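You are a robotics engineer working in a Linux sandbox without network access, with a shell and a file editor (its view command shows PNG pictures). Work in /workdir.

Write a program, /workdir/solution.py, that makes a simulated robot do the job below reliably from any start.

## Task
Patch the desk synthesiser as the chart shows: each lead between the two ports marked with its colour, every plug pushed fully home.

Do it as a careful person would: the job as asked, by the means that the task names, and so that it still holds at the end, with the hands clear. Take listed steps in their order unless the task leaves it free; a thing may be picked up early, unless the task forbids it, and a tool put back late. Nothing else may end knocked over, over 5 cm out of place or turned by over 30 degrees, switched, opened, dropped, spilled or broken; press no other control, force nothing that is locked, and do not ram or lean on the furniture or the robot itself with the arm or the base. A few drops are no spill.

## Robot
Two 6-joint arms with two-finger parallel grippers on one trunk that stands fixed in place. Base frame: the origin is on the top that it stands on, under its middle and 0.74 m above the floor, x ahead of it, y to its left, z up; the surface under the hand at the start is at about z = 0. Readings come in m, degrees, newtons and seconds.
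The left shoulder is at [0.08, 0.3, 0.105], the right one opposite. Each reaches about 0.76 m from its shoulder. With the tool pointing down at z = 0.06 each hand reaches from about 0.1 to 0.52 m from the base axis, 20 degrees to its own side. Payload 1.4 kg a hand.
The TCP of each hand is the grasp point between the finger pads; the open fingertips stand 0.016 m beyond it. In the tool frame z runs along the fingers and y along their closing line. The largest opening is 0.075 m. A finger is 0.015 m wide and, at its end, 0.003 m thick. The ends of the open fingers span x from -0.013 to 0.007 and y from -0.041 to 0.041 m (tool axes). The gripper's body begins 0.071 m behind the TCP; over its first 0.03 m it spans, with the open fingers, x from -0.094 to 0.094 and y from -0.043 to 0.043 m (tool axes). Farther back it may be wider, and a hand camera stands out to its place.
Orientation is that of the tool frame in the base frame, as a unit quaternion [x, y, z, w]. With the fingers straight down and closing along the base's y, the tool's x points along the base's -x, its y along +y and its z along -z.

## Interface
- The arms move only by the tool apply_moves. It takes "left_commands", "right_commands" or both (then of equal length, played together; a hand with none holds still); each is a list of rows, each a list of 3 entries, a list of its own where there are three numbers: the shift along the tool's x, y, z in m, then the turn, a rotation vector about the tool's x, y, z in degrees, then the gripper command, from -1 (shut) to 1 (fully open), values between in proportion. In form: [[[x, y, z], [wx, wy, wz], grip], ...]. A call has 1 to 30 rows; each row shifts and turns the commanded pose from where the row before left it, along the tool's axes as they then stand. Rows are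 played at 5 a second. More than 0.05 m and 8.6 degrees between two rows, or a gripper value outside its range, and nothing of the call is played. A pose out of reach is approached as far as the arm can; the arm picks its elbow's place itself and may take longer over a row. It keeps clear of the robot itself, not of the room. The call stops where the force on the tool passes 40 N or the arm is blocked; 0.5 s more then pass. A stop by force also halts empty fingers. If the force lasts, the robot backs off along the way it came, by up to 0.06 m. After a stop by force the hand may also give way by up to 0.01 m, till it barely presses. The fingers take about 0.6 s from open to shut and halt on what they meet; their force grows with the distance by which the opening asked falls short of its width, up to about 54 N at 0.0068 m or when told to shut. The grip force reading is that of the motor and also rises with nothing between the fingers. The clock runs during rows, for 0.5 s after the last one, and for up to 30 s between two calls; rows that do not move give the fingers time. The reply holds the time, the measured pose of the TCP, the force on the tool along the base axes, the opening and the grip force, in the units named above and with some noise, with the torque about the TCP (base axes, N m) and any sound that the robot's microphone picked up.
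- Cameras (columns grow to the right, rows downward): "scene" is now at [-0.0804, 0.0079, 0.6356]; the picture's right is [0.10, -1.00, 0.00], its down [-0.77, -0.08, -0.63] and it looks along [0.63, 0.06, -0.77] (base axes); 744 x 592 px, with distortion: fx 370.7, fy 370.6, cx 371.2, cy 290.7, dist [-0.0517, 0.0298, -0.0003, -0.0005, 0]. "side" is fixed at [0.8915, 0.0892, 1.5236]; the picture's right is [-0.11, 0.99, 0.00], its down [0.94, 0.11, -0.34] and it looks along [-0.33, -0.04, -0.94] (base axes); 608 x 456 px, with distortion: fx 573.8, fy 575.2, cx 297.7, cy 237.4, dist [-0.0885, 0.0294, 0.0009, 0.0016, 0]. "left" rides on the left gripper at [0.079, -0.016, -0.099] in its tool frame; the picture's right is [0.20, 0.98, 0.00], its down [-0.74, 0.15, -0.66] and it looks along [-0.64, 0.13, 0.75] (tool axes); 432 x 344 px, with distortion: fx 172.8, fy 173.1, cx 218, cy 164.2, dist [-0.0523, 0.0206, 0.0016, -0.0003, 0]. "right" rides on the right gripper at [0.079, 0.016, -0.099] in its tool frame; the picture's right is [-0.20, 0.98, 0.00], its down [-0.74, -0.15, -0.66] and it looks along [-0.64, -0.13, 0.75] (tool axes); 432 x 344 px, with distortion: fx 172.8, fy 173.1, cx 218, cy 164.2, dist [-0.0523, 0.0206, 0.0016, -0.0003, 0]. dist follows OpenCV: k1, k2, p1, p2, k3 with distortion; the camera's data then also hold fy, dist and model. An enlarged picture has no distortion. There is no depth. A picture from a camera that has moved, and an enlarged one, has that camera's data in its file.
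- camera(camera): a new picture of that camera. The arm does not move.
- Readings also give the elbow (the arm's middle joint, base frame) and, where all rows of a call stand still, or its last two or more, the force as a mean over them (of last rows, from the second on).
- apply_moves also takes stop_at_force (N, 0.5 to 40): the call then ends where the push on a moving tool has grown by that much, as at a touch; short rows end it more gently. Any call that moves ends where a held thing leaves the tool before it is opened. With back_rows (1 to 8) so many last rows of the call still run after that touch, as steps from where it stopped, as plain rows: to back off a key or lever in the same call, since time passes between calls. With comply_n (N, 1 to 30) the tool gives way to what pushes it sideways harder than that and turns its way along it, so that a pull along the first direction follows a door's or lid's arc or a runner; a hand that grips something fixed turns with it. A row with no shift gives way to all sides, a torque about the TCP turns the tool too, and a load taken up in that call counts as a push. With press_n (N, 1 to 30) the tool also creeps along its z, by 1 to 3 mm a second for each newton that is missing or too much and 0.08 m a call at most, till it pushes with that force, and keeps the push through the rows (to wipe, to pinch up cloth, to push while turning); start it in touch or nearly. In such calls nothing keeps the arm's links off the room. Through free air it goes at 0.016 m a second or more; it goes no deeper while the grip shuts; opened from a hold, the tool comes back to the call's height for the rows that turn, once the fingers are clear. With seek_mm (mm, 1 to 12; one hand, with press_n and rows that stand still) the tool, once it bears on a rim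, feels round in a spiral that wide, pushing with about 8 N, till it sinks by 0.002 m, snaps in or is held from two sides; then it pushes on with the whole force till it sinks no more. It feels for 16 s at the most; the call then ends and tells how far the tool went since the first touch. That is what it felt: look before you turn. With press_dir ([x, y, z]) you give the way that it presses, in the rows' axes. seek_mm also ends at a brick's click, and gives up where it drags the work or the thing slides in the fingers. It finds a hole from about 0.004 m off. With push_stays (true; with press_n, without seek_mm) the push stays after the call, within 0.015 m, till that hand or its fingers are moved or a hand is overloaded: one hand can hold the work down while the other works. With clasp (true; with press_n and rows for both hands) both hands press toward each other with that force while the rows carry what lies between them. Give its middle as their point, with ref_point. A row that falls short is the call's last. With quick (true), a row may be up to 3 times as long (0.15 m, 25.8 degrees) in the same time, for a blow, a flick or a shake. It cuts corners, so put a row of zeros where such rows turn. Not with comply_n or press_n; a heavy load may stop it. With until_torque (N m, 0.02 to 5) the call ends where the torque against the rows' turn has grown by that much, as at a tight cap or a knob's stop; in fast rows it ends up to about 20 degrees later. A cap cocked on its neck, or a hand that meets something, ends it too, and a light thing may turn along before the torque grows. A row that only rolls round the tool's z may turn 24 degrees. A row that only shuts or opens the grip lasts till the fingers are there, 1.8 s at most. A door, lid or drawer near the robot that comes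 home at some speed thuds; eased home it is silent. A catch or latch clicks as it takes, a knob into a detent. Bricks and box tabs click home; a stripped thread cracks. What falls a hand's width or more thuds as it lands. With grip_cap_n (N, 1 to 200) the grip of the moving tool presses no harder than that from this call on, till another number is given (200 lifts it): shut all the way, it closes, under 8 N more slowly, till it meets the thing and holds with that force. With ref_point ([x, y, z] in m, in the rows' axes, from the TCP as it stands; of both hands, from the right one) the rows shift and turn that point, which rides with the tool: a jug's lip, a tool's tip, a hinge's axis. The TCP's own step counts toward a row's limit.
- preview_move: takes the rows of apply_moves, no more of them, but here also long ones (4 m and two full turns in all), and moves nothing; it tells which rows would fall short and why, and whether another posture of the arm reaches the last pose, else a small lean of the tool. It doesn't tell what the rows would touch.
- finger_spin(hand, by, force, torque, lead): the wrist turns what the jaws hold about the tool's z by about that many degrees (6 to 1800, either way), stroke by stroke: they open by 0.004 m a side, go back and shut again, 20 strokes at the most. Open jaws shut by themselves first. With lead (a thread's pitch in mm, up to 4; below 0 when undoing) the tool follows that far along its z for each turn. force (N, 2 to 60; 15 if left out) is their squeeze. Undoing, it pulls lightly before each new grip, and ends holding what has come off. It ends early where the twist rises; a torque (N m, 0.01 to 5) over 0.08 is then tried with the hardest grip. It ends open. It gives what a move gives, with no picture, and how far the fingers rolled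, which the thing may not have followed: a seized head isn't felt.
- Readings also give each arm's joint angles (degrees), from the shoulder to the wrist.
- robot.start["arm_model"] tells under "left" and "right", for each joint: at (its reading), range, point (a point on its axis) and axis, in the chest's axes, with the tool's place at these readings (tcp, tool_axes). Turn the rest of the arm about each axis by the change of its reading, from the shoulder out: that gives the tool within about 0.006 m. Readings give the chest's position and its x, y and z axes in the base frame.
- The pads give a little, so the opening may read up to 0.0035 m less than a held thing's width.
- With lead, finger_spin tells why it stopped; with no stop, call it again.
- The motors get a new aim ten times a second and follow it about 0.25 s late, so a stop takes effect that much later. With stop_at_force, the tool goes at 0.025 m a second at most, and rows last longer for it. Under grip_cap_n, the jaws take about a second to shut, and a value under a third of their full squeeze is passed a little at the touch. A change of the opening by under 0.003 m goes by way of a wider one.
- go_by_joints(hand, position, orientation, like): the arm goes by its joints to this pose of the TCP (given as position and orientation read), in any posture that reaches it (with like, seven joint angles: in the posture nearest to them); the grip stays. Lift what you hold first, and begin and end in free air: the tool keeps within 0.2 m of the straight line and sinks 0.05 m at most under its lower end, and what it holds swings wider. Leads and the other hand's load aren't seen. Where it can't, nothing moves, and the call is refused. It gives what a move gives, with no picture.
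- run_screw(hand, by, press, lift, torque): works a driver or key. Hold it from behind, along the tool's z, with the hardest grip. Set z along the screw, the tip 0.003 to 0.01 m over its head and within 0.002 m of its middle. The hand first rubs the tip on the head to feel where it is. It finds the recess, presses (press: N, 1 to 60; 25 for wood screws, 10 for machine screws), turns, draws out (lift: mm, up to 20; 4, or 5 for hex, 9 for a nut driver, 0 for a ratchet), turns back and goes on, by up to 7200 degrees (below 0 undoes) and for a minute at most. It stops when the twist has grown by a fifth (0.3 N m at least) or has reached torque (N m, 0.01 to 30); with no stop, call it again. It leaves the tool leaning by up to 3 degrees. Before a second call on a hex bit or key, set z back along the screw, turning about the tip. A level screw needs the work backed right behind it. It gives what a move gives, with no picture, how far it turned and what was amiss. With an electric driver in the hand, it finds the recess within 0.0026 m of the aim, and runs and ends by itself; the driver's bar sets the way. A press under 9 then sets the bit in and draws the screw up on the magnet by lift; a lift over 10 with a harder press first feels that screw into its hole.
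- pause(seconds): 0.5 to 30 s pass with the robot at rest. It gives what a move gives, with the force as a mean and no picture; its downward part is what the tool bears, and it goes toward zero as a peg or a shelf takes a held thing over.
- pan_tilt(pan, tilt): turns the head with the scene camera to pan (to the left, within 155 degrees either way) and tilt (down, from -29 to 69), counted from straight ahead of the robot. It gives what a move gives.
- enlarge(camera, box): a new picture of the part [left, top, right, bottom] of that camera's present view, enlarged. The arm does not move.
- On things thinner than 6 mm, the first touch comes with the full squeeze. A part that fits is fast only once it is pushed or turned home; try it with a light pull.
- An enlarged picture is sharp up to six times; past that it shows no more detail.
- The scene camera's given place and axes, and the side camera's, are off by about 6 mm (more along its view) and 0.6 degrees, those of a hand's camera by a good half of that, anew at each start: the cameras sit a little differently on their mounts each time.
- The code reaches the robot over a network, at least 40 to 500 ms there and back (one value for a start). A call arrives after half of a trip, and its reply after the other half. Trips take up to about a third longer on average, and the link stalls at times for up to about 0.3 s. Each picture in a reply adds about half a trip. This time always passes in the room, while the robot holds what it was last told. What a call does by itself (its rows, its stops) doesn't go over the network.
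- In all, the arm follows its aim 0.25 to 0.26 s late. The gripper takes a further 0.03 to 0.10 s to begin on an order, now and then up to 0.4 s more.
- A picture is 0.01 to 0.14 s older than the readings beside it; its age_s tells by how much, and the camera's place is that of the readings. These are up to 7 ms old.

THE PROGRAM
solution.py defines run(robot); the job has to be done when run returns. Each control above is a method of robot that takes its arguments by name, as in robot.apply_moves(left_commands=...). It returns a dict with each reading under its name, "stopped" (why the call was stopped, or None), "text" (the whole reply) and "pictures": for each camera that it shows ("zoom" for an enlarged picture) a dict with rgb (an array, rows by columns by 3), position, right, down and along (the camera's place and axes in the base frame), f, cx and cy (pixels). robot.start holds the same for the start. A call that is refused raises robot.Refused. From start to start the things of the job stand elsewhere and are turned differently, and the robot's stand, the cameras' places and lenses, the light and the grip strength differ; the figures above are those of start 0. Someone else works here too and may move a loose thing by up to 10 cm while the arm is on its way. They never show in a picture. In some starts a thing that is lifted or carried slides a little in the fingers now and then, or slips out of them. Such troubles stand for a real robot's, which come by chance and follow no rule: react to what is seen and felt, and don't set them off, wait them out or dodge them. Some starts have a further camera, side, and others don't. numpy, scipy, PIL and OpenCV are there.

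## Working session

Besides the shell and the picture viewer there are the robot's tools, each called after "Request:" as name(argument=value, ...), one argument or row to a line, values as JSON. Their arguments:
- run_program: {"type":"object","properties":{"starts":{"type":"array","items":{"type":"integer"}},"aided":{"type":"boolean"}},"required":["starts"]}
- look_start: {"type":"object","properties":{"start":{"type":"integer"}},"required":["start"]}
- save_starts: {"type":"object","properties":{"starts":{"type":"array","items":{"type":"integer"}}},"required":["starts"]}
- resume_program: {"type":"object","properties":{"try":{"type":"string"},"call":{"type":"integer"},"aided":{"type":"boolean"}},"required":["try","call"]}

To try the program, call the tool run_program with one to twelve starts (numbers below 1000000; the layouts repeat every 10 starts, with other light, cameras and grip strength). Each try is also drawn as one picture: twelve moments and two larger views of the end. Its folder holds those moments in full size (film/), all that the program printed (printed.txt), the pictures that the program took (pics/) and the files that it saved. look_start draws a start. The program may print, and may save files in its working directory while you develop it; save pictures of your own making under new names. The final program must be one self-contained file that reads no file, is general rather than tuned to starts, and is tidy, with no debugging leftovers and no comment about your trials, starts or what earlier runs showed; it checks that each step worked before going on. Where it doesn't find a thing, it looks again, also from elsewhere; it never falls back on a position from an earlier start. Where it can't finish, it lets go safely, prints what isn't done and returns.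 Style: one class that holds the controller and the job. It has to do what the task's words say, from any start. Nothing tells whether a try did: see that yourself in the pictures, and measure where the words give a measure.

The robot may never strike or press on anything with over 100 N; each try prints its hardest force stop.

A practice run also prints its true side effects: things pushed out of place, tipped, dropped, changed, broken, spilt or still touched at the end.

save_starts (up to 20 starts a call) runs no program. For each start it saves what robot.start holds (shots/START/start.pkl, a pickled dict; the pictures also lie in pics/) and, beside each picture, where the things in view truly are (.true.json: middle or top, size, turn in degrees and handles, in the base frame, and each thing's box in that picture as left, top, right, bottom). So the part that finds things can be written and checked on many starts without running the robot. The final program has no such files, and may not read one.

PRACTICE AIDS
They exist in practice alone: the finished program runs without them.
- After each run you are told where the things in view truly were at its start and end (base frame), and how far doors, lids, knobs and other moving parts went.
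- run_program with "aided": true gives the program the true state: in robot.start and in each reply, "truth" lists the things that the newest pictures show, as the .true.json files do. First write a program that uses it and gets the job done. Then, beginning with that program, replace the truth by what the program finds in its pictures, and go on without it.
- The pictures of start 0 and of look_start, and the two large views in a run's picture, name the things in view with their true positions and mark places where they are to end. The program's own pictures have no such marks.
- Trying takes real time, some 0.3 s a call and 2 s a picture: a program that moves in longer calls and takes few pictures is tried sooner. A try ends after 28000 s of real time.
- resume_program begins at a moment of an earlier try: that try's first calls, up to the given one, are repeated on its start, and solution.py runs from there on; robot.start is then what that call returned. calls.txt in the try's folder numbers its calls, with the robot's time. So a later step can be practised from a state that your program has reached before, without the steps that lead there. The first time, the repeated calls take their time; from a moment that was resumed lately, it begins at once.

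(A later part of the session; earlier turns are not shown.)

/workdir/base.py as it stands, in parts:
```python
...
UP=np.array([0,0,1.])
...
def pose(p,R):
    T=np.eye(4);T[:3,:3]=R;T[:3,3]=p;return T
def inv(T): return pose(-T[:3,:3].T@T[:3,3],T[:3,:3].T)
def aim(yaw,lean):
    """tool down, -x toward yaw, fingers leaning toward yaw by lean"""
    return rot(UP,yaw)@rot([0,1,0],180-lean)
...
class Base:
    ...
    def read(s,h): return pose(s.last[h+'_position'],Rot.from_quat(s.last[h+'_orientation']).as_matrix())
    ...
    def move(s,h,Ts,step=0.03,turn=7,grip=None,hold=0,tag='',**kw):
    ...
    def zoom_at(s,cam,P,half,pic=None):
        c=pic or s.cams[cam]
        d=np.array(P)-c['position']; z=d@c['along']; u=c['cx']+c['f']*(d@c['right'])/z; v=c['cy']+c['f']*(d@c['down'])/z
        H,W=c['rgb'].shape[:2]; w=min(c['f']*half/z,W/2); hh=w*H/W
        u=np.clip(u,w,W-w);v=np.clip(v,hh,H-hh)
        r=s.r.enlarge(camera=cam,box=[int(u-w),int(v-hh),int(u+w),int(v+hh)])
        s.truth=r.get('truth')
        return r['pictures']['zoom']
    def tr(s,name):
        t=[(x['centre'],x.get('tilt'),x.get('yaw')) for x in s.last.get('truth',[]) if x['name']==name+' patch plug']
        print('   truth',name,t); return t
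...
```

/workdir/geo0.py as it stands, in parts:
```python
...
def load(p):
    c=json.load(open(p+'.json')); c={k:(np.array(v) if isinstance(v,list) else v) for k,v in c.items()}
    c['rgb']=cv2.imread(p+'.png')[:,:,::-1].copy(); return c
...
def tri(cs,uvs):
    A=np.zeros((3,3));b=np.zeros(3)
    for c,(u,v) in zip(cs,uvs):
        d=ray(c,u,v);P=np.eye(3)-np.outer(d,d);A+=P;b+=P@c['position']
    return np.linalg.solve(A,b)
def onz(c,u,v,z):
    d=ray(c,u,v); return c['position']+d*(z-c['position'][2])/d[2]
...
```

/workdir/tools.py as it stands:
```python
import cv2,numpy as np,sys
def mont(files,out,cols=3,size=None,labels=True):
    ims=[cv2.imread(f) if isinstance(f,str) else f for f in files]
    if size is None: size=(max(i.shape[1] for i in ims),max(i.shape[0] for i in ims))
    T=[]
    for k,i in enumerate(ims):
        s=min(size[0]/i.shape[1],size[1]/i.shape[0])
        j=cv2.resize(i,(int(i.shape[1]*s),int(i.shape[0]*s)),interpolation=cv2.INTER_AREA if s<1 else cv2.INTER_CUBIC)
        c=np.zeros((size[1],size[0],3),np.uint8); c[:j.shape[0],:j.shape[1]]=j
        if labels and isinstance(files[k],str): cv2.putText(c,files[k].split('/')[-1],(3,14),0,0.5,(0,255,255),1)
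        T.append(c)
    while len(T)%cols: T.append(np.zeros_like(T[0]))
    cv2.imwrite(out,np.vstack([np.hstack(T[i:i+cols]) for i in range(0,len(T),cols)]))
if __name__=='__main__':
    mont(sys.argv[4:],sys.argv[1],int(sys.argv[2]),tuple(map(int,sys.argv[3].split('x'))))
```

Request:
run_program(
  starts=[0],
  aided=true,
)

```text
start 0: the program ran to its end; ended at 25 s after 23 calls; force stops 0; side effects: none; picture: runs/003_start0/film.png
truly, at the start (base frame, m): green synthesiser lead middle [0.339, -0.416, 0.003]; green patch plug middle [0.451, -0.425, 0.007], turned 63.0 degrees; green patch plug middle [0.435, -0.47, 0.007], turned -102.0 degrees; red synthesiser lead middle [0.518, -0.301, 0.012]; red patch plug middle [0.494, -0.192, 0.016], turned 136.0 degrees; red patch plug middle [0.542, -0.192, 0.016], turned 34.0 degrees; yellow synthesiser lead middle [0.398, -0.301, 0.012]; yellow patch plug middle [0.374, -0.192, 0.016], turned 134.0 degrees; yellow patch plug middle [0.422, -0.192, 0.016], turned 49.0 degrees; blue synthesiser lead middle [0.518, 0.341, 0.012]; blue patch plug middle [0.542, 0.232, 0.016], turned -33.0 degrees; blue patch plug middle [0.494, 0.232, 0.016], turned -132.0 degrees; white synthesiser lead middle [0.208, 0.456, 0.003]; white patch plug middle [0.283, 0.539, 0.007], turned 102.0 degrees; white patch plug middle [0.311, 0.5, 0.007], turned -30.0 degrees; orange synthesiser lead middle [0.398, 0.341, 0.012]
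truly, at the end (base frame, m): green synthesiser lead middle [0.339, -0.416, 0.003]; green patch plug middle [0.451, -0.425, 0.007], turned 63.0 degrees; green patch plug middle [0.435, -0.47, 0.007], turned -102.0 degrees; red synthesiser lead middle [0.518, -0.301, 0.012]; red patch plug middle [0.494, -0.192, 0.016], turned 136.0 degrees; red patch plug middle [0.542, -0.192, 0.016], turned 34.0 degrees; yellow synthesiser lead middle [0.398, -0.301, 0.012]; yellow patch plug middle [0.374, -0.192, 0.016], turned 134.0 degrees; yellow patch plug middle [0.422, -0.192, 0.016], turned 49.0 degrees; blue synthesiser lead middle [0.518, 0.341, 0.012]; blue patch plug middle [0.542, 0.232, 0.016], turned -33.0 degrees; blue patch plug middle [0.494, 0.232, 0.016], turned -132.0 degrees; white synthesiser lead middle [0.208, 0.456, 0.003]; white patch plug middle [0.283, 0.539, 0.007], turned 102.0 degrees; white patch plug middle [0.311, 0.5, 0.007], turned -30.0 degrees; orange synthesiser lead middle [0.398, 0.341, 0.012]
, 0.8, -1.9] w 0.0752 0.1 q [ 0.5 26.3 77.6 78.2 89.6  0.5]  
7.4 [0.002, 0, -0.014] right p [ 0.3991 -0.2953  0.1062] err [-0.6  0.7 -0.3] [ 0.1 -0.2 -0. ] F [-3.3, 0.2, -1.4] w 0.0752 0.1 q [ 0.5 26.3 76.6 78.5 89.6  0.5]  
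8.4 [0.004, 0, -0.014] right p [ 0.4009 -0.2955  0.1076] err [-0.8  0.5  1.1] [ 0.  -0.5 -0. ] F [-3.8, -0.2, -1.0] w 0.0752 0.1 q [ 0.5 26.4 76.1 78.6 89.6  0.5]  
9.4 [0.006, 0, -0.014] right p [ 0.4025 -0.2955  0.1079] err [-1.2  0.5  1.4] [ 0.  -0.5 -0. ] F [-4.6, -0.9, -2.1] w 0.0752 0.0 q [ 0.5 26.9 75.3 79.  89.6  0.5]  
10.3 [0.006, 0.002, -0.014] right p [ 0.4028 -0.2943  0.1084] err [-0.9 -0.3  1.9] [ 0.  -0.5  0.1] F [-1.6, -0.9, -0.1] w 0.0752 0.1 q [ 0.7 27.  75.2 79.1 89.6  0.6]  
11.3 [0.006, 0.004, -0.014] right p [ 0.4033 -0.2936  0.1084] err [-0.4 -1.6  1.9] [ 0.  -0.5 -0. ] F [-5.7, -0.8, -2.4] w 0.0752 0.0 q [ 0.8 27.1 74.9 79.2 89.6  0.8]  
12.3 [0.006, 0.006, -0.014] right p [ 0.403  -0.2912  0.1082] err [-0.7 -1.2  1.7] [ 0.1 -0.3 -0. ] F [-1.5, -0.5, -1.4] w 0.0752 0.1 q [ 1.1 27.1 74.9 79.3 89.6  1.1]  
13.3 [0.006, 0.008, -0.014] right p [ 0.403  -0.2898  0.1083] err [-0.7 -1.8  1.8] [ 0.1 -0.3 -0. ] F [-4.5, -0.8, -0.1] w 0.0752 0.0 q [ 1.3 27.1 74.9 79.2 89.6  1.3]  
14.3 [0, 0, 0] right p [ 0.3964 -0.2929  0.1135] err [-1.3  3.1 -7. ] [0.  1.1 0.1] F [1.9, 1.1, -1.6] w 0.0752 0.1 q [ 0.9 27.  74.2 81.6 89.6  0.8]  
[  11.016    -4.2701  125.5857  -31.3157   20.9789 -148.973 ]
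[  8.4117   2.4551 101.5668 -14.0219  18.3746  31.027 ]
17.1  right p [ 0.4499 -0.2519  0.2486] err [-0.1 -1.9 -1.4] [-0.2  0.7 -0.8] F [4.4, 1.2, 3.5] w 0.0752 0.1 q [  1.7 -11.8 104.8  29.   74.8  -9.2]  
[  11.016    -4.2701  125.5857  -31.3157   20.9789 -148.973 ]
[ 12.041   -9.828  116.4392 -16.6111  22.0039 -58.973 ]
18.3 gbj right p [ 0.4203 -0.0813  0.3354] err [ 0.3 -1.3  5.4] [ 0.1 -0.3 -0.6] F [0.4, 0.1, 3.6] w 0.0752 0.1 q [ 12.  -10.3 115.8 -15.9  22.5 -59. ]  
20.4  right p [ 0.4196 -0.0812  0.3343] err [-0.4 -1.2  4.3] [ 0.1 -0.3 -0.1] F [-0.4, 0.5, 1.9] w 0.0147 0.0 q [ 11.9 -10.2 116.1 -16.4  22.1 -58.9]  
[  8.4117   2.4551 101.5668 -14.0219  18.3746  31.027 ]
22.8 gbj right p [ 0.4176 -0.0785  0.3327] err [-2.4  1.5  2.7] [ 0.2 -0.7 -0.1] F [-0.7, 1.3, 1.4] w 0.0147 0.0 q [  8.7   1.8 102.  -14.7  18.8  31.3]  
24.3  right p [ 0.4178 -0.0788  0.3325] err [-2.2  1.2  2.5] [ 0.2 -0.7 -0.1] F [-1.7, 1.0, 0.6] w 0.0147 0.0 q [  8.7   1.8 102.  -14.7  18.8  31.3]  
[  7.6816   7.1293 110.3324 -27.4616  17.6445 121.027 ]
```

```bash
cd /workdir; ls runs/003_start0 runs/003_start0/pics; head -7 runs/003_start0/printed.txt; python3 - <<'EOF'
import pickle,cv2,numpy as np,glob
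out=[]
for k,ax in ((0,1),(1,0)):
    f=glob.glob(f'runs/003_start0/**/g{k}.pkl',recursive=True)[0]
    T,p1,p2=pickle.load(open(f,'rb'))
    for p,sc,z0 in ((p1,2800,-0.27),(p2,7000,-0.10)):
        u,v=np.meshgrid(np.arange(900),np.arange(640))
        L=np.zeros((640,900,3)); L[...,2]=z0+u/sc; L[...,ax]=(v-(320 if ax==1 else 380))/sc
        P=L@T[:3,:3].T+T[:3,3]-p['position']; d=P@p['along']
        im=cv2.remap(p['rgb'][:,:,::-1].copy(),(p['cx']+p['f']*(P@p['right'])/d).astype('f4'),(p['cy']+p['f']*(P@p['down'])/d).astype('f4'),cv2.INTER_CUBIC)
        im=(255*(im/255)**0.6).astype('u1')
        st=0.02 if sc<3000 else 0.01
        for z in np.arange(-0.28,0.05,st):
            x=int((z-z0)*sc); cv2.putText(im,f'{z*1000:.0f}',(x,12),0,0.4,(0,255,255))
            for a in np.arange(-0.14,0.14,st):
                y=int(a*sc+(320 if ax==1 else 380)); cv2.circle(im,(x,y),1,(0,255,255),-1); cv2.putText(im,f'{a*1000:.0f}',(0,y),0,0.4,(0,255,255))
        out.append(im)
cv2.imwrite('tmp/m.png',np.vstack([np.hstack(out[:2]),np.hstack(out[2:])]))
EOF
```

```text
runs/003_start0:
calls.txt
film
film.png
g0.pkl
g1.pkl
pics
printed.txt
solution.py

runs/003_start0/pics:
000_left.json
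000_left.png
000_right.json
000_right.png
000_scene.json
000_scene.png
000_side.json
000_side.png
021_zoom.json
021_zoom.png
022_zoom.json
022_zoom.png
026_zoom.json
026_zoom.png
027_zoom.json
027_zoom.png
1.1 zero right p [ 0.3977 -0.2957  0.1205] err [0.  0.3 0. ] [0. 0. 0.] F [0.0, 1.1, 0.1] w 0.0752 0.0 q [ 0.5 26.3 73.4 81.9 89.6  0.5]  
2.4 zero right p [ 0.3977 -0.2957  0.1205] err [0.  0.3 0. ] [0. 0. 0.] F [0.5, -0.4, -0.3] w 0.0752 0.0 q [ 0.5 26.3 73.4 81.9 89.6  0.5]  
3.5 [0, 0, -0.02] right p [ 0.3981 -0.2958  0.1012] err [0.4 0.2 0.7] [0. 0. 0.] F [3.8, -0.4, 3.0] w 0.0752 0.1 q [ 0.5 26.3 77.9 77.5 89.6  0.5]  
4.4 [0, 0, -0.018] right p [ 0.3972 -0.2957  0.1006] err [-0.5  0.3 -1.9] [0.  0.2 0. ] F [-0.2, 0.0, 0.1] w 0.0752 0.1 q [ 0.5 26.3 78.1 77.5 89.6  0.5]  
5.4 [0, 0, -0.016] right p [ 0.3964 -0.2956  0.1013] err [-1.3  0.4 -3.2] [0.  0.5 0. ] F [-1.3, -0.2, -0.2] w 0.0752 0.1 q [ 0.5 26.3 78.  77.9 89.6  0.5]  
6.4 [0, 0, -0.014] right p [ 0.3965 -0.2957  0.103 ] err [-1.2  0.3 -3.5] [0.  0.5 0. ] F [-2.1, 0.8, -1.9] w 0.0752 0.1 q [ 0.5 26.3 77.6 78.2 89.6  0.5]  
7.4 [0.002, 0, -0.014] right p [ 0.3991 -0.2953  0.1062] err [-0.6  0.7 -0.3] [ 0.1 -0.2 -0. ] F [-3.3, 0.2, -1.4] w 0.0752 0.1 q [ 0.5 26.3 76.6 78.5 89.6  0.5]  
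```

View /workdir/tmp/m.png

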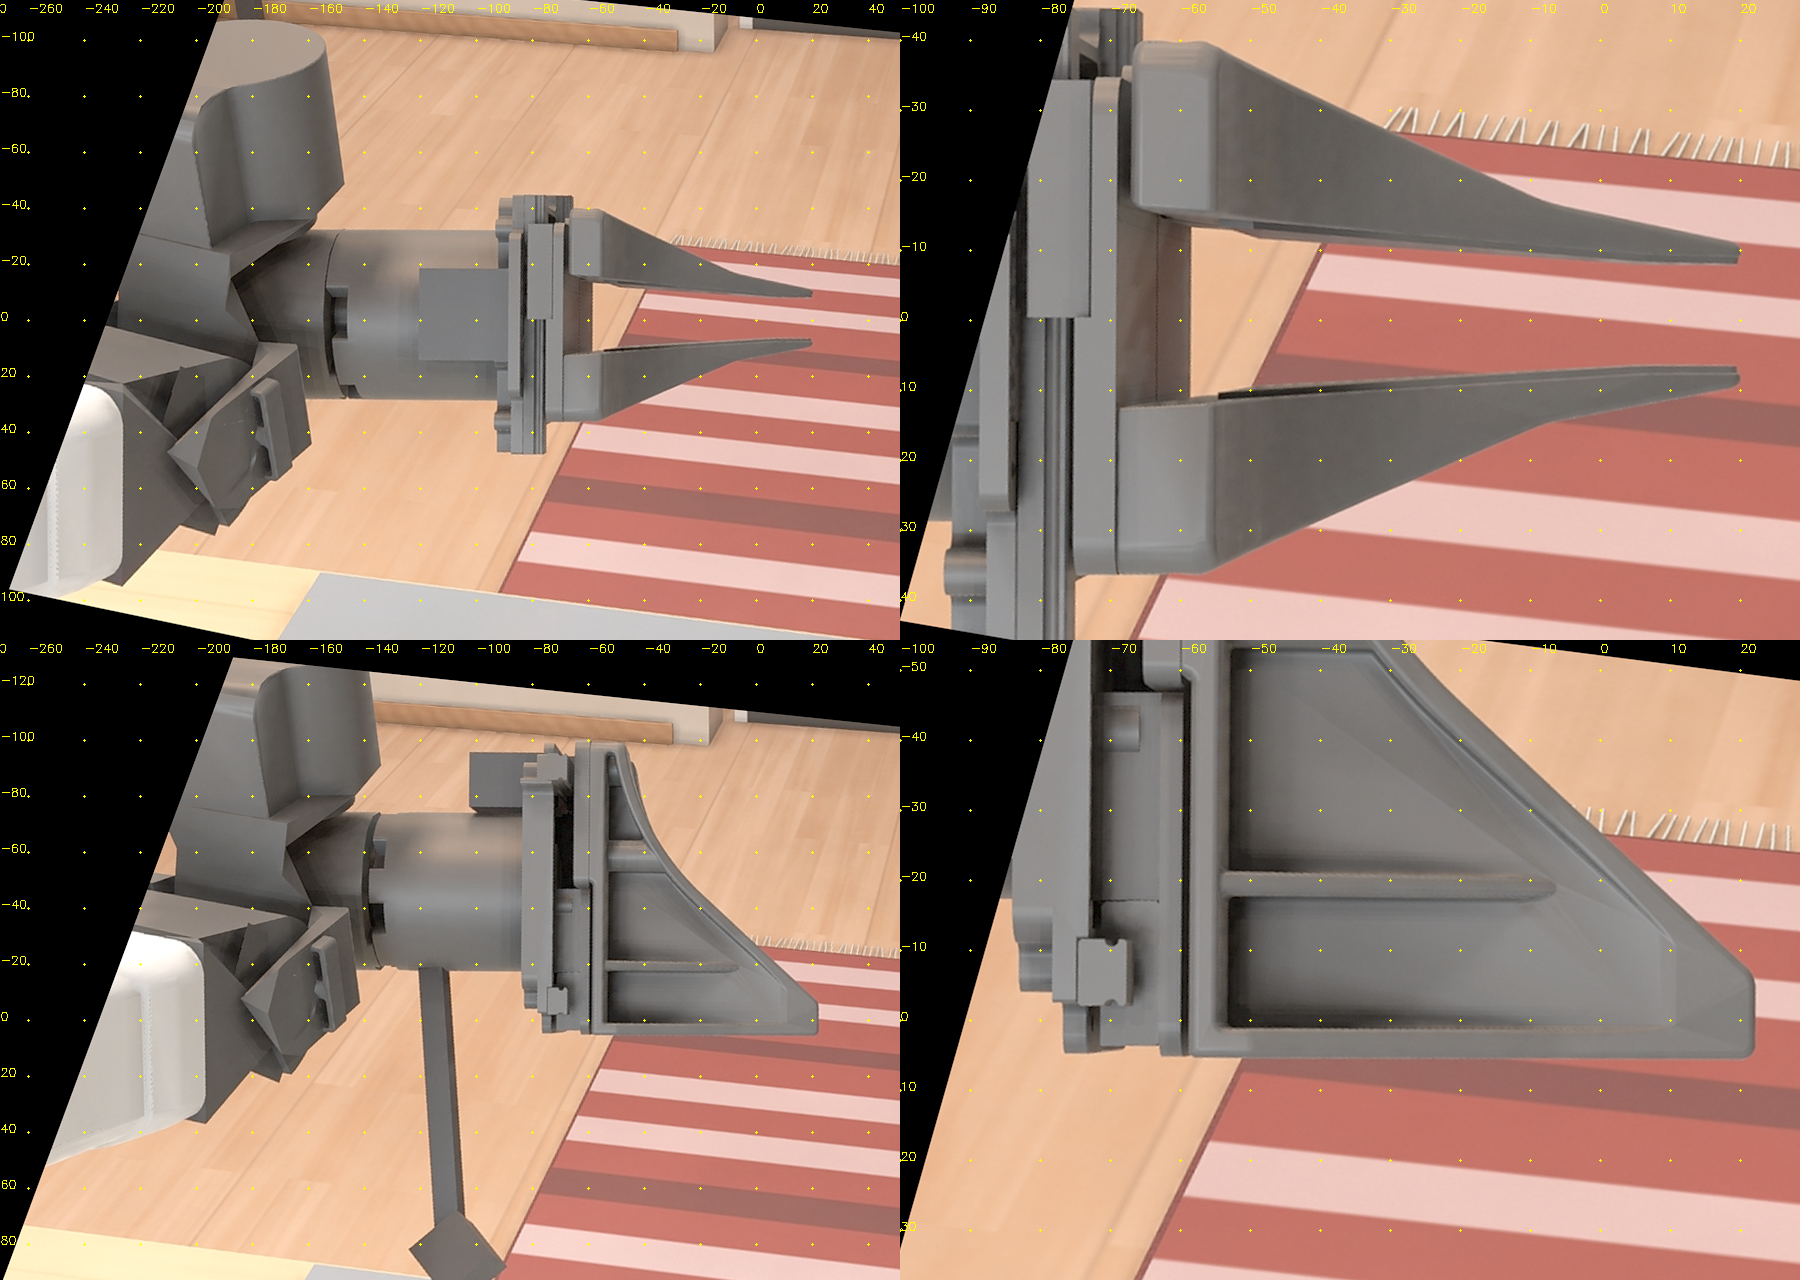

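```bash
cd /workdir; cat > e2.py <<'EOF'
def run(robot):
    b=Base(robot); b.cams=dict(robot.start['pictures'])
    h='right'
    b.move('left',[pose([0.45,0.25,0.16],aim(-20,40)),pose([0.56,0.14,0.17],aim(-70,55))])
    b.cams['left']=robot.camera(camera='left')['pictures']['left']
    R=aim(-90,-30)
    G=np.array([0.422,-0.200,0.016]); loc=np.array([-0.003,0,0.009])
    P=G-R@loc
    b.move(h,pose(P+[0,0,0.05],R),grip=0.0,tag='hover')
    robot.enlarge(camera='right',box=[140,70,300,200])
    b.move(h,pose(P,R),step=0.01,tag='down')
    robot.enlarge(camera='right',box=[140,70,300,200])
    b.move(h,pose(P,R),grip=-1,tag='shut')
    robot.enlarge(camera='right',box=[140,70,300,200]); b.zoom_at('scene',G,0.12)
    b.tr('yellow')
    b.move(h,pose(P+[0,0,0.08],R),tag='lift');b.tr('yellow')
    b.zoom_at('scene',G+[0,-0.05,0.05],0.2)
    b.move(h,pose([0.42,-0.2,0.14],aim(-40,10)),tag='turn');b.tr('yellow')
    b.move(h,pose([0.42,-0.2,0.14],aim(20,60)),tag='turn');b.tr('yellow')
    b.zoom_at('scene',G+[0,-0.05,0.05],0.2);b.zoom_at('left',G+[0,-0.05,0.1],0.2)
    robot.enlarge(camera='right',box=[140,70,300,200])
    b.move(h,pose([0.49,0.02,0.14],aim(35,60)),tag='over');b.tr('yellow')
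    b.zoom_at('scene',[0.45,-0.1,0.08],0.25);b.zoom_at('left',[0.45,-0.1,0.1],0.2)
    robot.camera(camera='right')
    b.move(h,pose([0.49,0.02,0.14],aim(35,60)),tag='over');b.tr('yellow')
    print('\n'*1500)
EOF
cat base.py e2.py > solution.py
```

```text
(no output)
```

Request:
run_program(
  starts=[0],
  aided=true,
)

```text
start 0: the program ran to its end; ended at 26 s after 21 calls; force stops 0; side effects: dm lead yellow b is still touched; picture: runs/004_start0/film.png
truly, at the start (base frame, m): green synthesiser lead middle [0.339, -0.416, 0.003]; green patch plug middle [0.451, -0.425, 0.007], turned 63.0 degrees; green patch plug middle [0.435, -0.47, 0.007], turned -102.0 degrees; red synthesiser lead middle [0.518, -0.301, 0.012]; red patch plug middle [0.494, -0.192, 0.016], turned 136.0 degrees; red patch plug middle [0.542, -0.192, 0.016], turned 34.0 degrees; yellow synthesiser lead middle [0.398, -0.301, 0.012]; yellow patch plug middle [0.374, -0.192, 0.016], turned 134.0 degrees; yellow patch plug middle [0.422, -0.192, 0.016], turned 49.0 degrees; blue synthesiser lead middle [0.518, 0.341, 0.012]; blue patch plug middle [0.542, 0.232, 0.016], turned -33.0 degrees; blue patch plug middle [0.494, 0.232, 0.016], turned -132.0 degrees; white synthesiser lead middle [0.208, 0.456, 0.003]; white patch plug middle [0.283, 0.539, 0.007], turned 102.0 degrees; white patch plug middle [0.311, 0.5, 0.007], turned -30.0 degrees; orange synthesiser lead middle [0.398, 0.341, 0.012]
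truly, at the end (base frame, m): green synthesiser lead middle [0.339, -0.416, 0.003]; green patch plug middle [0.451, -0.425, 0.007], turned 63.0 degrees; green patch plug middle [0.435, -0.47, 0.007], turned -102.0 degrees; red synthesiser lead middle [0.518, -0.301, 0.012]; red patch plug middle [0.494, -0.192, 0.016], turned 136.0 degrees; red patch plug middle [0.542, -0.192, 0.016], turned 34.0 degrees; yellow synthesiser lead middle [0.52, -0.07, 0.119]; yellow patch plug middle [0.423, -0.17, 0.027], turned 80.0 degrees; yellow patch plug middle [0.499, 0.02, 0.124], turned 36.0 degrees; blue synthesiser lead middle [0.518, 0.341, 0.012]; blue patch plug middle [0.542, 0.232, 0.016], turned -33.0 degrees; blue patch plug middle [0.494, 0.232, 0.016], turned -132.0 degrees; white synthesiser lead middle [0.208, 0.456, 0.003]; white patch plug middle [0.283, 0.539, 0.007], turned 102.0 degrees; white patch plug middle [0.311, 0.5, 0.007], turned -30.0 degrees; orange synthesiser lead middle [0.398, 0.341, 0.012]
90, 0.0), ([0.421, -0.192, 0.086], 90, 20.0)]
17.0 turn right p [ 0.4193 -0.2003  0.1352] err [-0.7 -0.3 -4.8] [ 0.1  0.9 -0.4] F [-1.4, -0.3, -1.1] w 0.0128 54.3 q [13.6 23.9 72.2 78.8 97.7 53.5]  
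   truth yellow [([0.369, -0.192, 0.017], 82, 33.0), ([0.416, -0.2, 0.119], 52, -39.0)]
19.9 turn right p [ 0.4192 -0.1989  0.1363] err [-0.8  1.1 -3.7] [-0.2  1.1 -0. ] F [3.6, 1.9, 1.8] w 0.0128 54.4 q [ 13.6 -16.3 133.9   3.6  84.5  -3.1]  
   truth yellow [([0.375, -0.191, 0.017], 82, 62.0), ([0.428, -0.196, 0.12], 4, 21.0)]
23.6 over right p [0.4892 0.0167 0.1407] err [-0.8 -3.3  0.7] [-0.1  0.1 -0.2] F [-4.6, -3.9, -0.9] w 0.0128 54.0 q [36.9 18.  98.7  3.3 91.8  1.1]  
   truth yellow [([0.423, -0.17, 0.027], 62, 80.0), ([0.499, 0.02, 0.123], 3, 36.0)]
25.7 over right p [0.4892 0.0169 0.1409] err [-0.8 -3.1  0.9] [ 0.   0.2 -0.2] F [-3.7, -3.0, 0.0] w 0.0128 54.2 q [36.9 18.  98.7  3.3 91.8  1.1]  
   truth yellow [([0.423, -0.17, 0.027], 62, 80.0), ([0.499, 0.02, 0.124], 3, 36.0)]
```

```bash
cd /workdir; d=$(ls -d runs/* | tail -1); grep . $d/printed.txt; python3 tools.py tmp/m.png 4 480x382 $(ls $d/pics/*.png | grep -v 000_)
```

```text
3.8  left p [0.5603 0.1422 0.1731] err [0.3 2.2 3.1] [ 0.4 -0.4  0.4] F [-8.5, -0.1, -3.1] w 0.075 0.0 q [  6.8  36.2  56.4  54.2  43.6 -48.6]  
7.9 hover right p [ 0.4225 -0.2037  0.0714] err [ 0.5 -1.8 -3.9] [-0.4  0.7  0. ] F [6.2, -1.2, -0.7] w 0.0378 0.2 q [-3.8 24.3 97.3 61.3 60.6 85.6]  
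10.1 down right p [ 0.4245 -0.2034  0.0285] err [ 2.5 -1.5  3.2] [-0.5 -0.5  0. ] F [0.7, -0.3, 0.6] w 0.0378 0.1 q [ -3.7  27.3 103.3  51.   60.6  85.8]  
11.7 shut right p [ 0.4237 -0.2032  0.0279] err [ 1.7 -1.3  2.6] [-0.4 -0.4  0.1] F [0.9, -0.1, 1.5] w 0.0128 54.4 q [ -3.7  27.3 103.6  50.8  60.5  85.8]  
   truth yellow [([0.374, -0.192, 0.016], 90, 134.0), ([0.424, -0.192, 0.016], 90, 3.0)]
13.8 lift right p [ 0.4206 -0.203   0.0986] err [-1.4 -1.1 -6.7] [-0.3  0.8 -0. ] F [-0.4, -0.5, -1.6] w 0.0128 53.7 q [-3.7 22.4 93.7 66.9 60.5 85.8]  
   truth yellow [([0.37, -0.192, 0.016], 90, 0.0), ([0.421, -0.192, 0.086], 90, 20.0)]
17.0 turn right p [ 0.4193 -0.2003  0.1352] err [-0.7 -0.3 -4.8] [ 0.1  0.9 -0.4] F [-1.4, -0.3, -1.1] w 0.0128 54.3 q [13.6 23.9 72.2 78.8 97.7 53.5]  
   truth yellow [([0.369, -0.192, 0.017], 82, 33.0), ([0.416, -0.2, 0.119], 52, -39.0)]
19.9 turn right p [ 0.4192 -0.1989  0.1363] err [-0.8  1.1 -3.7] [-0.2  1.1 -0. ] F [3.6, 1.9, 1.8] w 0.0128 54.4 q [ 13.6 -16.3 133.9   3.6  84.5  -3.1]  
   truth yellow [([0.375, -0.191, 0.017], 82, 62.0), ([0.428, -0.196, 0.12], 4, 21.0)]
23.6 over right p [0.4892 0.0167 0.1407] err [-0.8 -3.3  0.7] [-0.1  0.1 -0.2] F [-4.6, -3.9, -0.9] w 0.0128 54.0 q [36.9 18.  98.7  3.3 91.8  1.1]  
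   truth yellow [([0.423, -0.17, 0.027], 62, 80.0), ([0.499, 0.02, 0.123], 3, 36.0)]
25.7 over right p [0.4892 0.0169 0.1409] err [-0.8 -3.1  0.9] [ 0.   0.2 -0.2] F [-3.7, -3.0, 0.0] w 0.0128 54.2 q [36.9 18.  98.7  3.3 91.8  1.1]  
   truth yellow [([0.423, -0.17, 0.027], 62, 80.0), ([0.499, 0.02, 0.124], 3, 36.0)]
```

View /workdir/tmp/m.png

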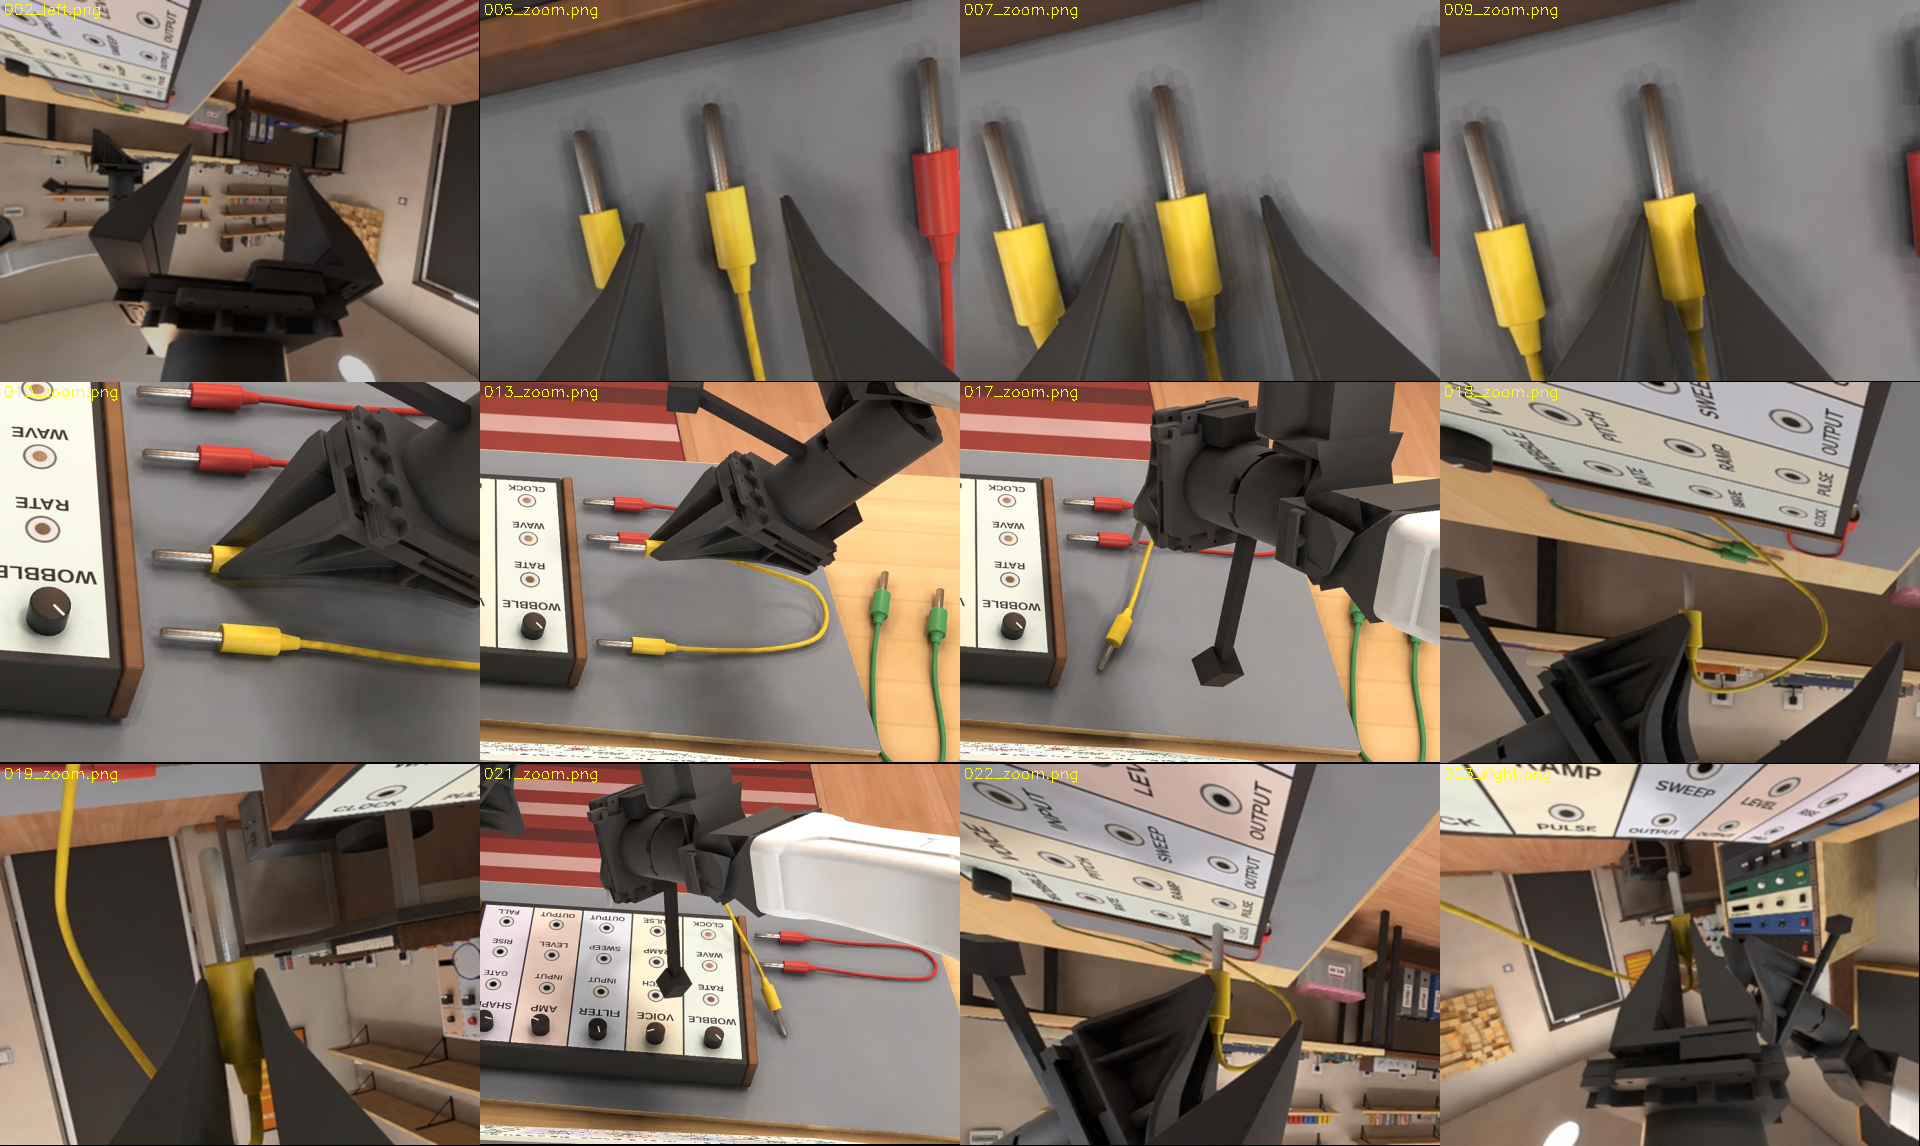

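```bash
cd /workdir; cat > geo1.py <<'EOF'
from geo0 import *
import pickle
def und(c,p):
    K=np.array([[c['f'],0,c['cx']],[0,c['fy'],c['cy']],[0,0,1]])
    n=cv2.undistortPoints(np.array(p,float).reshape(-1,1,2),K,np.array(c['dist'])).reshape(-1,2)
    return n*c['f']+[c['cx'],c['cy']]
def proj(c,P):
    d=np.array(P)-c['position']; z=d@c['along']; return np.stack([c['cx']+c['f']*(d@c['right'])/z,c['cy']+c['f']*(d@c['down'])/z],-1)
Q={};C={}
for i in range(20):
    c=pickle.load(open(f'shots/{i}/start.pkl','rb'))['pictures']['side']
    hsv=cv2.cvtColor(c['rgb'],cv2.COLOR_RGB2HSV)
    m=((hsv[...,1]<55)&(hsv[...,2]>150)).astype('u1')
    m=cv2.morphologyEx(m,cv2.MORPH_OPEN,np.ones((2,2)))
    cs,_=cv2.findContours(m,cv2.RETR_EXTERNAL,cv2.CHAIN_APPROX_NONE)
    p=proj(c,[0.22,0.02,0.12])
    k=[x for x in cs if cv2.pointPolygonTest(cv2.convexHull(x),tuple(p),False)>0]
    if not k: continue
    k=max(k,key=cv2.contourArea)
    q=cv2.approxPolyN(cv2.convexHull(k).astype('f4'),4).reshape(-1,2)
    ref=proj(c,[[0.15,-0.19,0.24],[0.15,0.23,0.24],[0.3,0.23,0],[0.3,-0.19,0]])
    q=np.array([q[np.argmin(np.linalg.norm(q-r,axis=1))] for r in ref])
    Q[i]=und(c,q);C[i]=c
for grp in ([0,2,3,4,6,7,8,9,10,12,13,14,16,17,18,19],[5,15],[1,11],[6,16]):
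    g=[i for i in grp if i in Q]
    print(g)
    for j in range(4):
        gg=g
        for it in range(3):
            P=tri([C[i] for i in gg],[Q[i][j] for i in gg]); e=np.array([np.linalg.norm(proj(C[i],P)-Q[i][j]) for i in g]); gg=[i for i,x in zip(g,e) if x<=max(6,np.median(e)*1.5)]
        print(P,np.round(e))
for i in (0,5,15,1,11): print(i,[onz(C[i],*Q[i][j],z).round(3) for j,z in enumerate((0.24,0.24,0.005,0.005))])
h=load('runs/002_start0/pics/003_zoom'); s=load('runs/002_start0/pics/002_zoom')
f=lambda u,v:((u-1280)*590/500,v*590/500)
for z in (0.05,0.055,0.06):
    print(z,[onz(h,*f(*p),z).round(4) for p in [(1787,275),(1782,157),(1392,247),(1416,133)]])
print('panel',[onz(h,*f(*p),.055).round(4) for p in [(1321,345),(1380,103),(1827,132),(1843,385)]])
print('cheek',[onz(h,*f(*p),.058).round(4) for p in [(1293,347),(1358,93),(1851,124),(1873,396)]])
print('foot',[onz(h,*f(*p),.009).round(4) for p in [(1294,390),(1861,437)]])
print('knob',[onz(h,*f(*p),.071).round(4) for p in [(1374,308),(1581,324),(1792,339)]],[onz(h,*f(*p),.055).round(4) for p in [(1581,349)]])
c=load('shots/0/pics/000_side')
print('mat',[onz(c,*und(c,[p])[0],.009).round(3) for p in [(141,311),(439,346),(438,222),(160,197)]],'desk',[onz(c,*und(c,[p])[0],0).round(3) for p in [(67,309),(515,360),(512,100),(130,66)]])
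EOF
python3 geo1.py
```

```text
[0, 2, 3, 4, 6, 7, 8, 9, 10, 12, 13, 14, 16, 17, 18, 19]
[ 0.0984 -0.2016  0.2347] [ 3.  3. 14.  5.  4.  2.  6.  4.  4.  3.  8.  2.  9.  4. 12.  3.]
[0.1284 0.2161 0.2992] [ 4.  1.  9.  4. 11.  6. 27.  6.  3.  4.  7.  6.  9.  9. 80.  5.]
[0.2681 0.2224 0.023 ] [  4.   2.   7.   5.   4.   4.   3.   6.   3.   5.   3.   5.   5.   7. 111.   6.]
[ 0.259  -0.1983 -0.0266] [ 3.  3.  9.  4.  4.  1.  5.  3.  1.  3.  5.  3.  8.  3. 10.  5.]
[5, 15]
[ 0.1055 -0.2405  0.2596] [1. 1.]
[0.1304 0.1816 0.2599] [1. 1.]
[ 0.2749  0.176  -0.0147] [1. 0.]
[ 0.2558 -0.2468 -0.0105] [0. 0.]
[1, 11]
[ 0.0848 -0.2345  0.2274] [2. 2.]
[0.0688 0.2082 0.2127] [2. 1.]
[ 0.2261  0.2147 -0.0687] [1. 1.]
[ 0.2398 -0.2303 -0.0637] [2. 2.]
[6, 16]
[ 0.1029 -0.1804  0.2695] [1. 1.]
[0.1238 0.2405 0.2815] [0. 0.]
[0.2725 0.2339 0.0227] [1. 1.]
[ 0.2584 -0.1821  0.0166] [1. 1.]
0 [array([ 0.109, -0.2  ,  0.24 ]), array([0.084, 0.231, 0.24 ]), array([0.252, 0.234, 0.005]), array([ 0.274, -0.185,  0.005])]
5 [array([ 0.089, -0.241,  0.24 ]), array([0.119, 0.192, 0.24 ]), array([0.285, 0.168, 0.005]), array([ 0.262, -0.247,  0.005])]
15 [array([ 0.095, -0.244,  0.24 ]), array([0.116, 0.184, 0.24 ]), array([0.281, 0.174, 0.005]), array([ 0.263, -0.244,  0.005])]
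1 [array([ 0.093, -0.239,  0.24 ]), array([0.087, 0.194, 0.24 ]), array([0.256, 0.189, 0.005]), array([ 0.267, -0.232,  0.005])]
11 [array([ 0.088, -0.227,  0.24 ]), array([0.076, 0.206, 0.24 ]), array([0.234, 0.205, 0.005]), array([ 0.246, -0.218,  0.005])]
0.05 [array([ 0.4132, -0.0954,  0.05  ]), array([ 0.5104, -0.0949,  0.05  ]), array([0.4118, 0.1386, 0.05  ]), array([0.509 , 0.1392, 0.05  ])]
0.055 [array([ 0.409 , -0.0946,  0.055 ]), array([ 0.5054, -0.0941,  0.055 ]), array([0.4076, 0.1375, 0.055 ]), array([0.5039, 0.1381, 0.055 ])]
0.06 [array([ 0.4048, -0.0937,  0.06  ]), array([ 0.5003, -0.0932,  0.06  ]), array([0.4034, 0.1364, 0.06  ]), array([0.4989, 0.1369, 0.06  ])]
panel [array([0.3327, 0.1649, 0.055 ]), array([0.5292, 0.1657, 0.055 ]), array([ 0.5307, -0.1232,  0.055 ]), array([ 0.334 , -0.1227,  0.055 ])]
cheek [array([0.3277, 0.1793, 0.058 ]), array([0.534 , 0.1808, 0.058 ]), array([ 0.5364, -0.1382,  0.058 ]), array([ 0.3263, -0.1377,  0.058 ])]
foot [array([0.3317, 0.1866, 0.009 ]), array([ 0.3317, -0.1413,  0.009 ])]
knob [array([0.3492, 0.1365, 0.071 ]), array([0.3494, 0.0216, 0.071 ]), array([ 0.3504, -0.0932,  0.071 ])] [array([0.3442, 0.0207, 0.055 ])]
mat [array([ 0.613, -0.369,  0.009]), array([0.616, 0.434, 0.009]), array([0.265, 0.419, 0.009]), array([ 0.278, -0.381,  0.009])] desk [array([ 0.63 , -0.577,  0.   ]), array([0.63, 0.64, 0.  ]), array([-0.176,  0.644, -0.   ]), array([-0.166, -0.573,  0.   ])]
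```

```bash
cd /workdir; cat > e3.py <<'EOF'
def run(robot):
    b=Base(robot); b.cams=dict(robot.start['pictures'])
    h='right'
    var=0 if robot.start['head pan, tilt'][0]>5 else 1
    def rep():
        T=b.read(h)
        t=[x for x in b.last.get('truth',[]) if x['name']=='yellow patch plug']
        x=min(t,key=lambda x:np.linalg.norm(x['centre']-T[:3,3]))
        print('     local',np.round(1000*(inv(T)@np.append(x['centre'],1))[:3],1),'tilt',x['tilt'],'lean',round(np.degrees(np.arccos(-T[2,2])),1),[(y['centre'],y['tilt']) for y in t])
    R=aim(-90,-10)
    G=np.array([0.422,-0.203,0.016]); loc=np.array([-0.002,0,0.010])
    P=G-R@loc
    b.move(h,pose(P+[0,0,0.05],R),grip=0.0,tag='hover')
    b.move(h,pose(P-[0,0,0.004],R),step=0.01,tag='down')
    b.move(h,b.cmd[h],grip=-1,tag='shut',grip_cap_n=[6,18][var]); rep()
    b.zoom_at('scene',G,0.06)
    b.move(h,pose(P+[0,0,0.07],R),tag='lift');rep()
    yaw=70; lam=58; R=aim(yaw,lam); fw=np.array([np.cos(np.radians(yaw)),np.sin(np.radians(yaw)),0])
    L=0.045; C=np.array([0.44,-0.24,0.009])
    def at(th,dz=0,l=lam):
        R=aim(yaw,l); t=np.radians(th); return pose(C+L*(np.sin(t)*fw+np.cos(t)*UP)+dz*UP-R@loc,R)
    b.move(h,[pose([0.42,-0.22,0.1],aim(0,20)),at(-22,0.02)],tag='over');rep()
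    b.move(h,at(-22,-0.004),step=0.005,tag='touch');rep()
    b.zoom_at('scene',C+0.03*UP,0.06)
    for th in (-10,5,20,35):
        b.move(h,at(th,-0.005),step=0.003,tag=f'arc{th}');rep()
        b.zoom_at('scene',C+0.03*UP,0.06)
    b.move(h,at(35,0.03),tag='up',grip_cap_n=200);rep()
    b.move(h,at(35,0.03,30),tag='up');rep()
    b.zoom_at('scene',C+0.07*UP,0.12)
    robot.enlarge(camera='right',box=[140,70,300,200])
    print('\n'*1500)
EOF
cat base.py e3.py > solution.py
```

```text
(no output)
```

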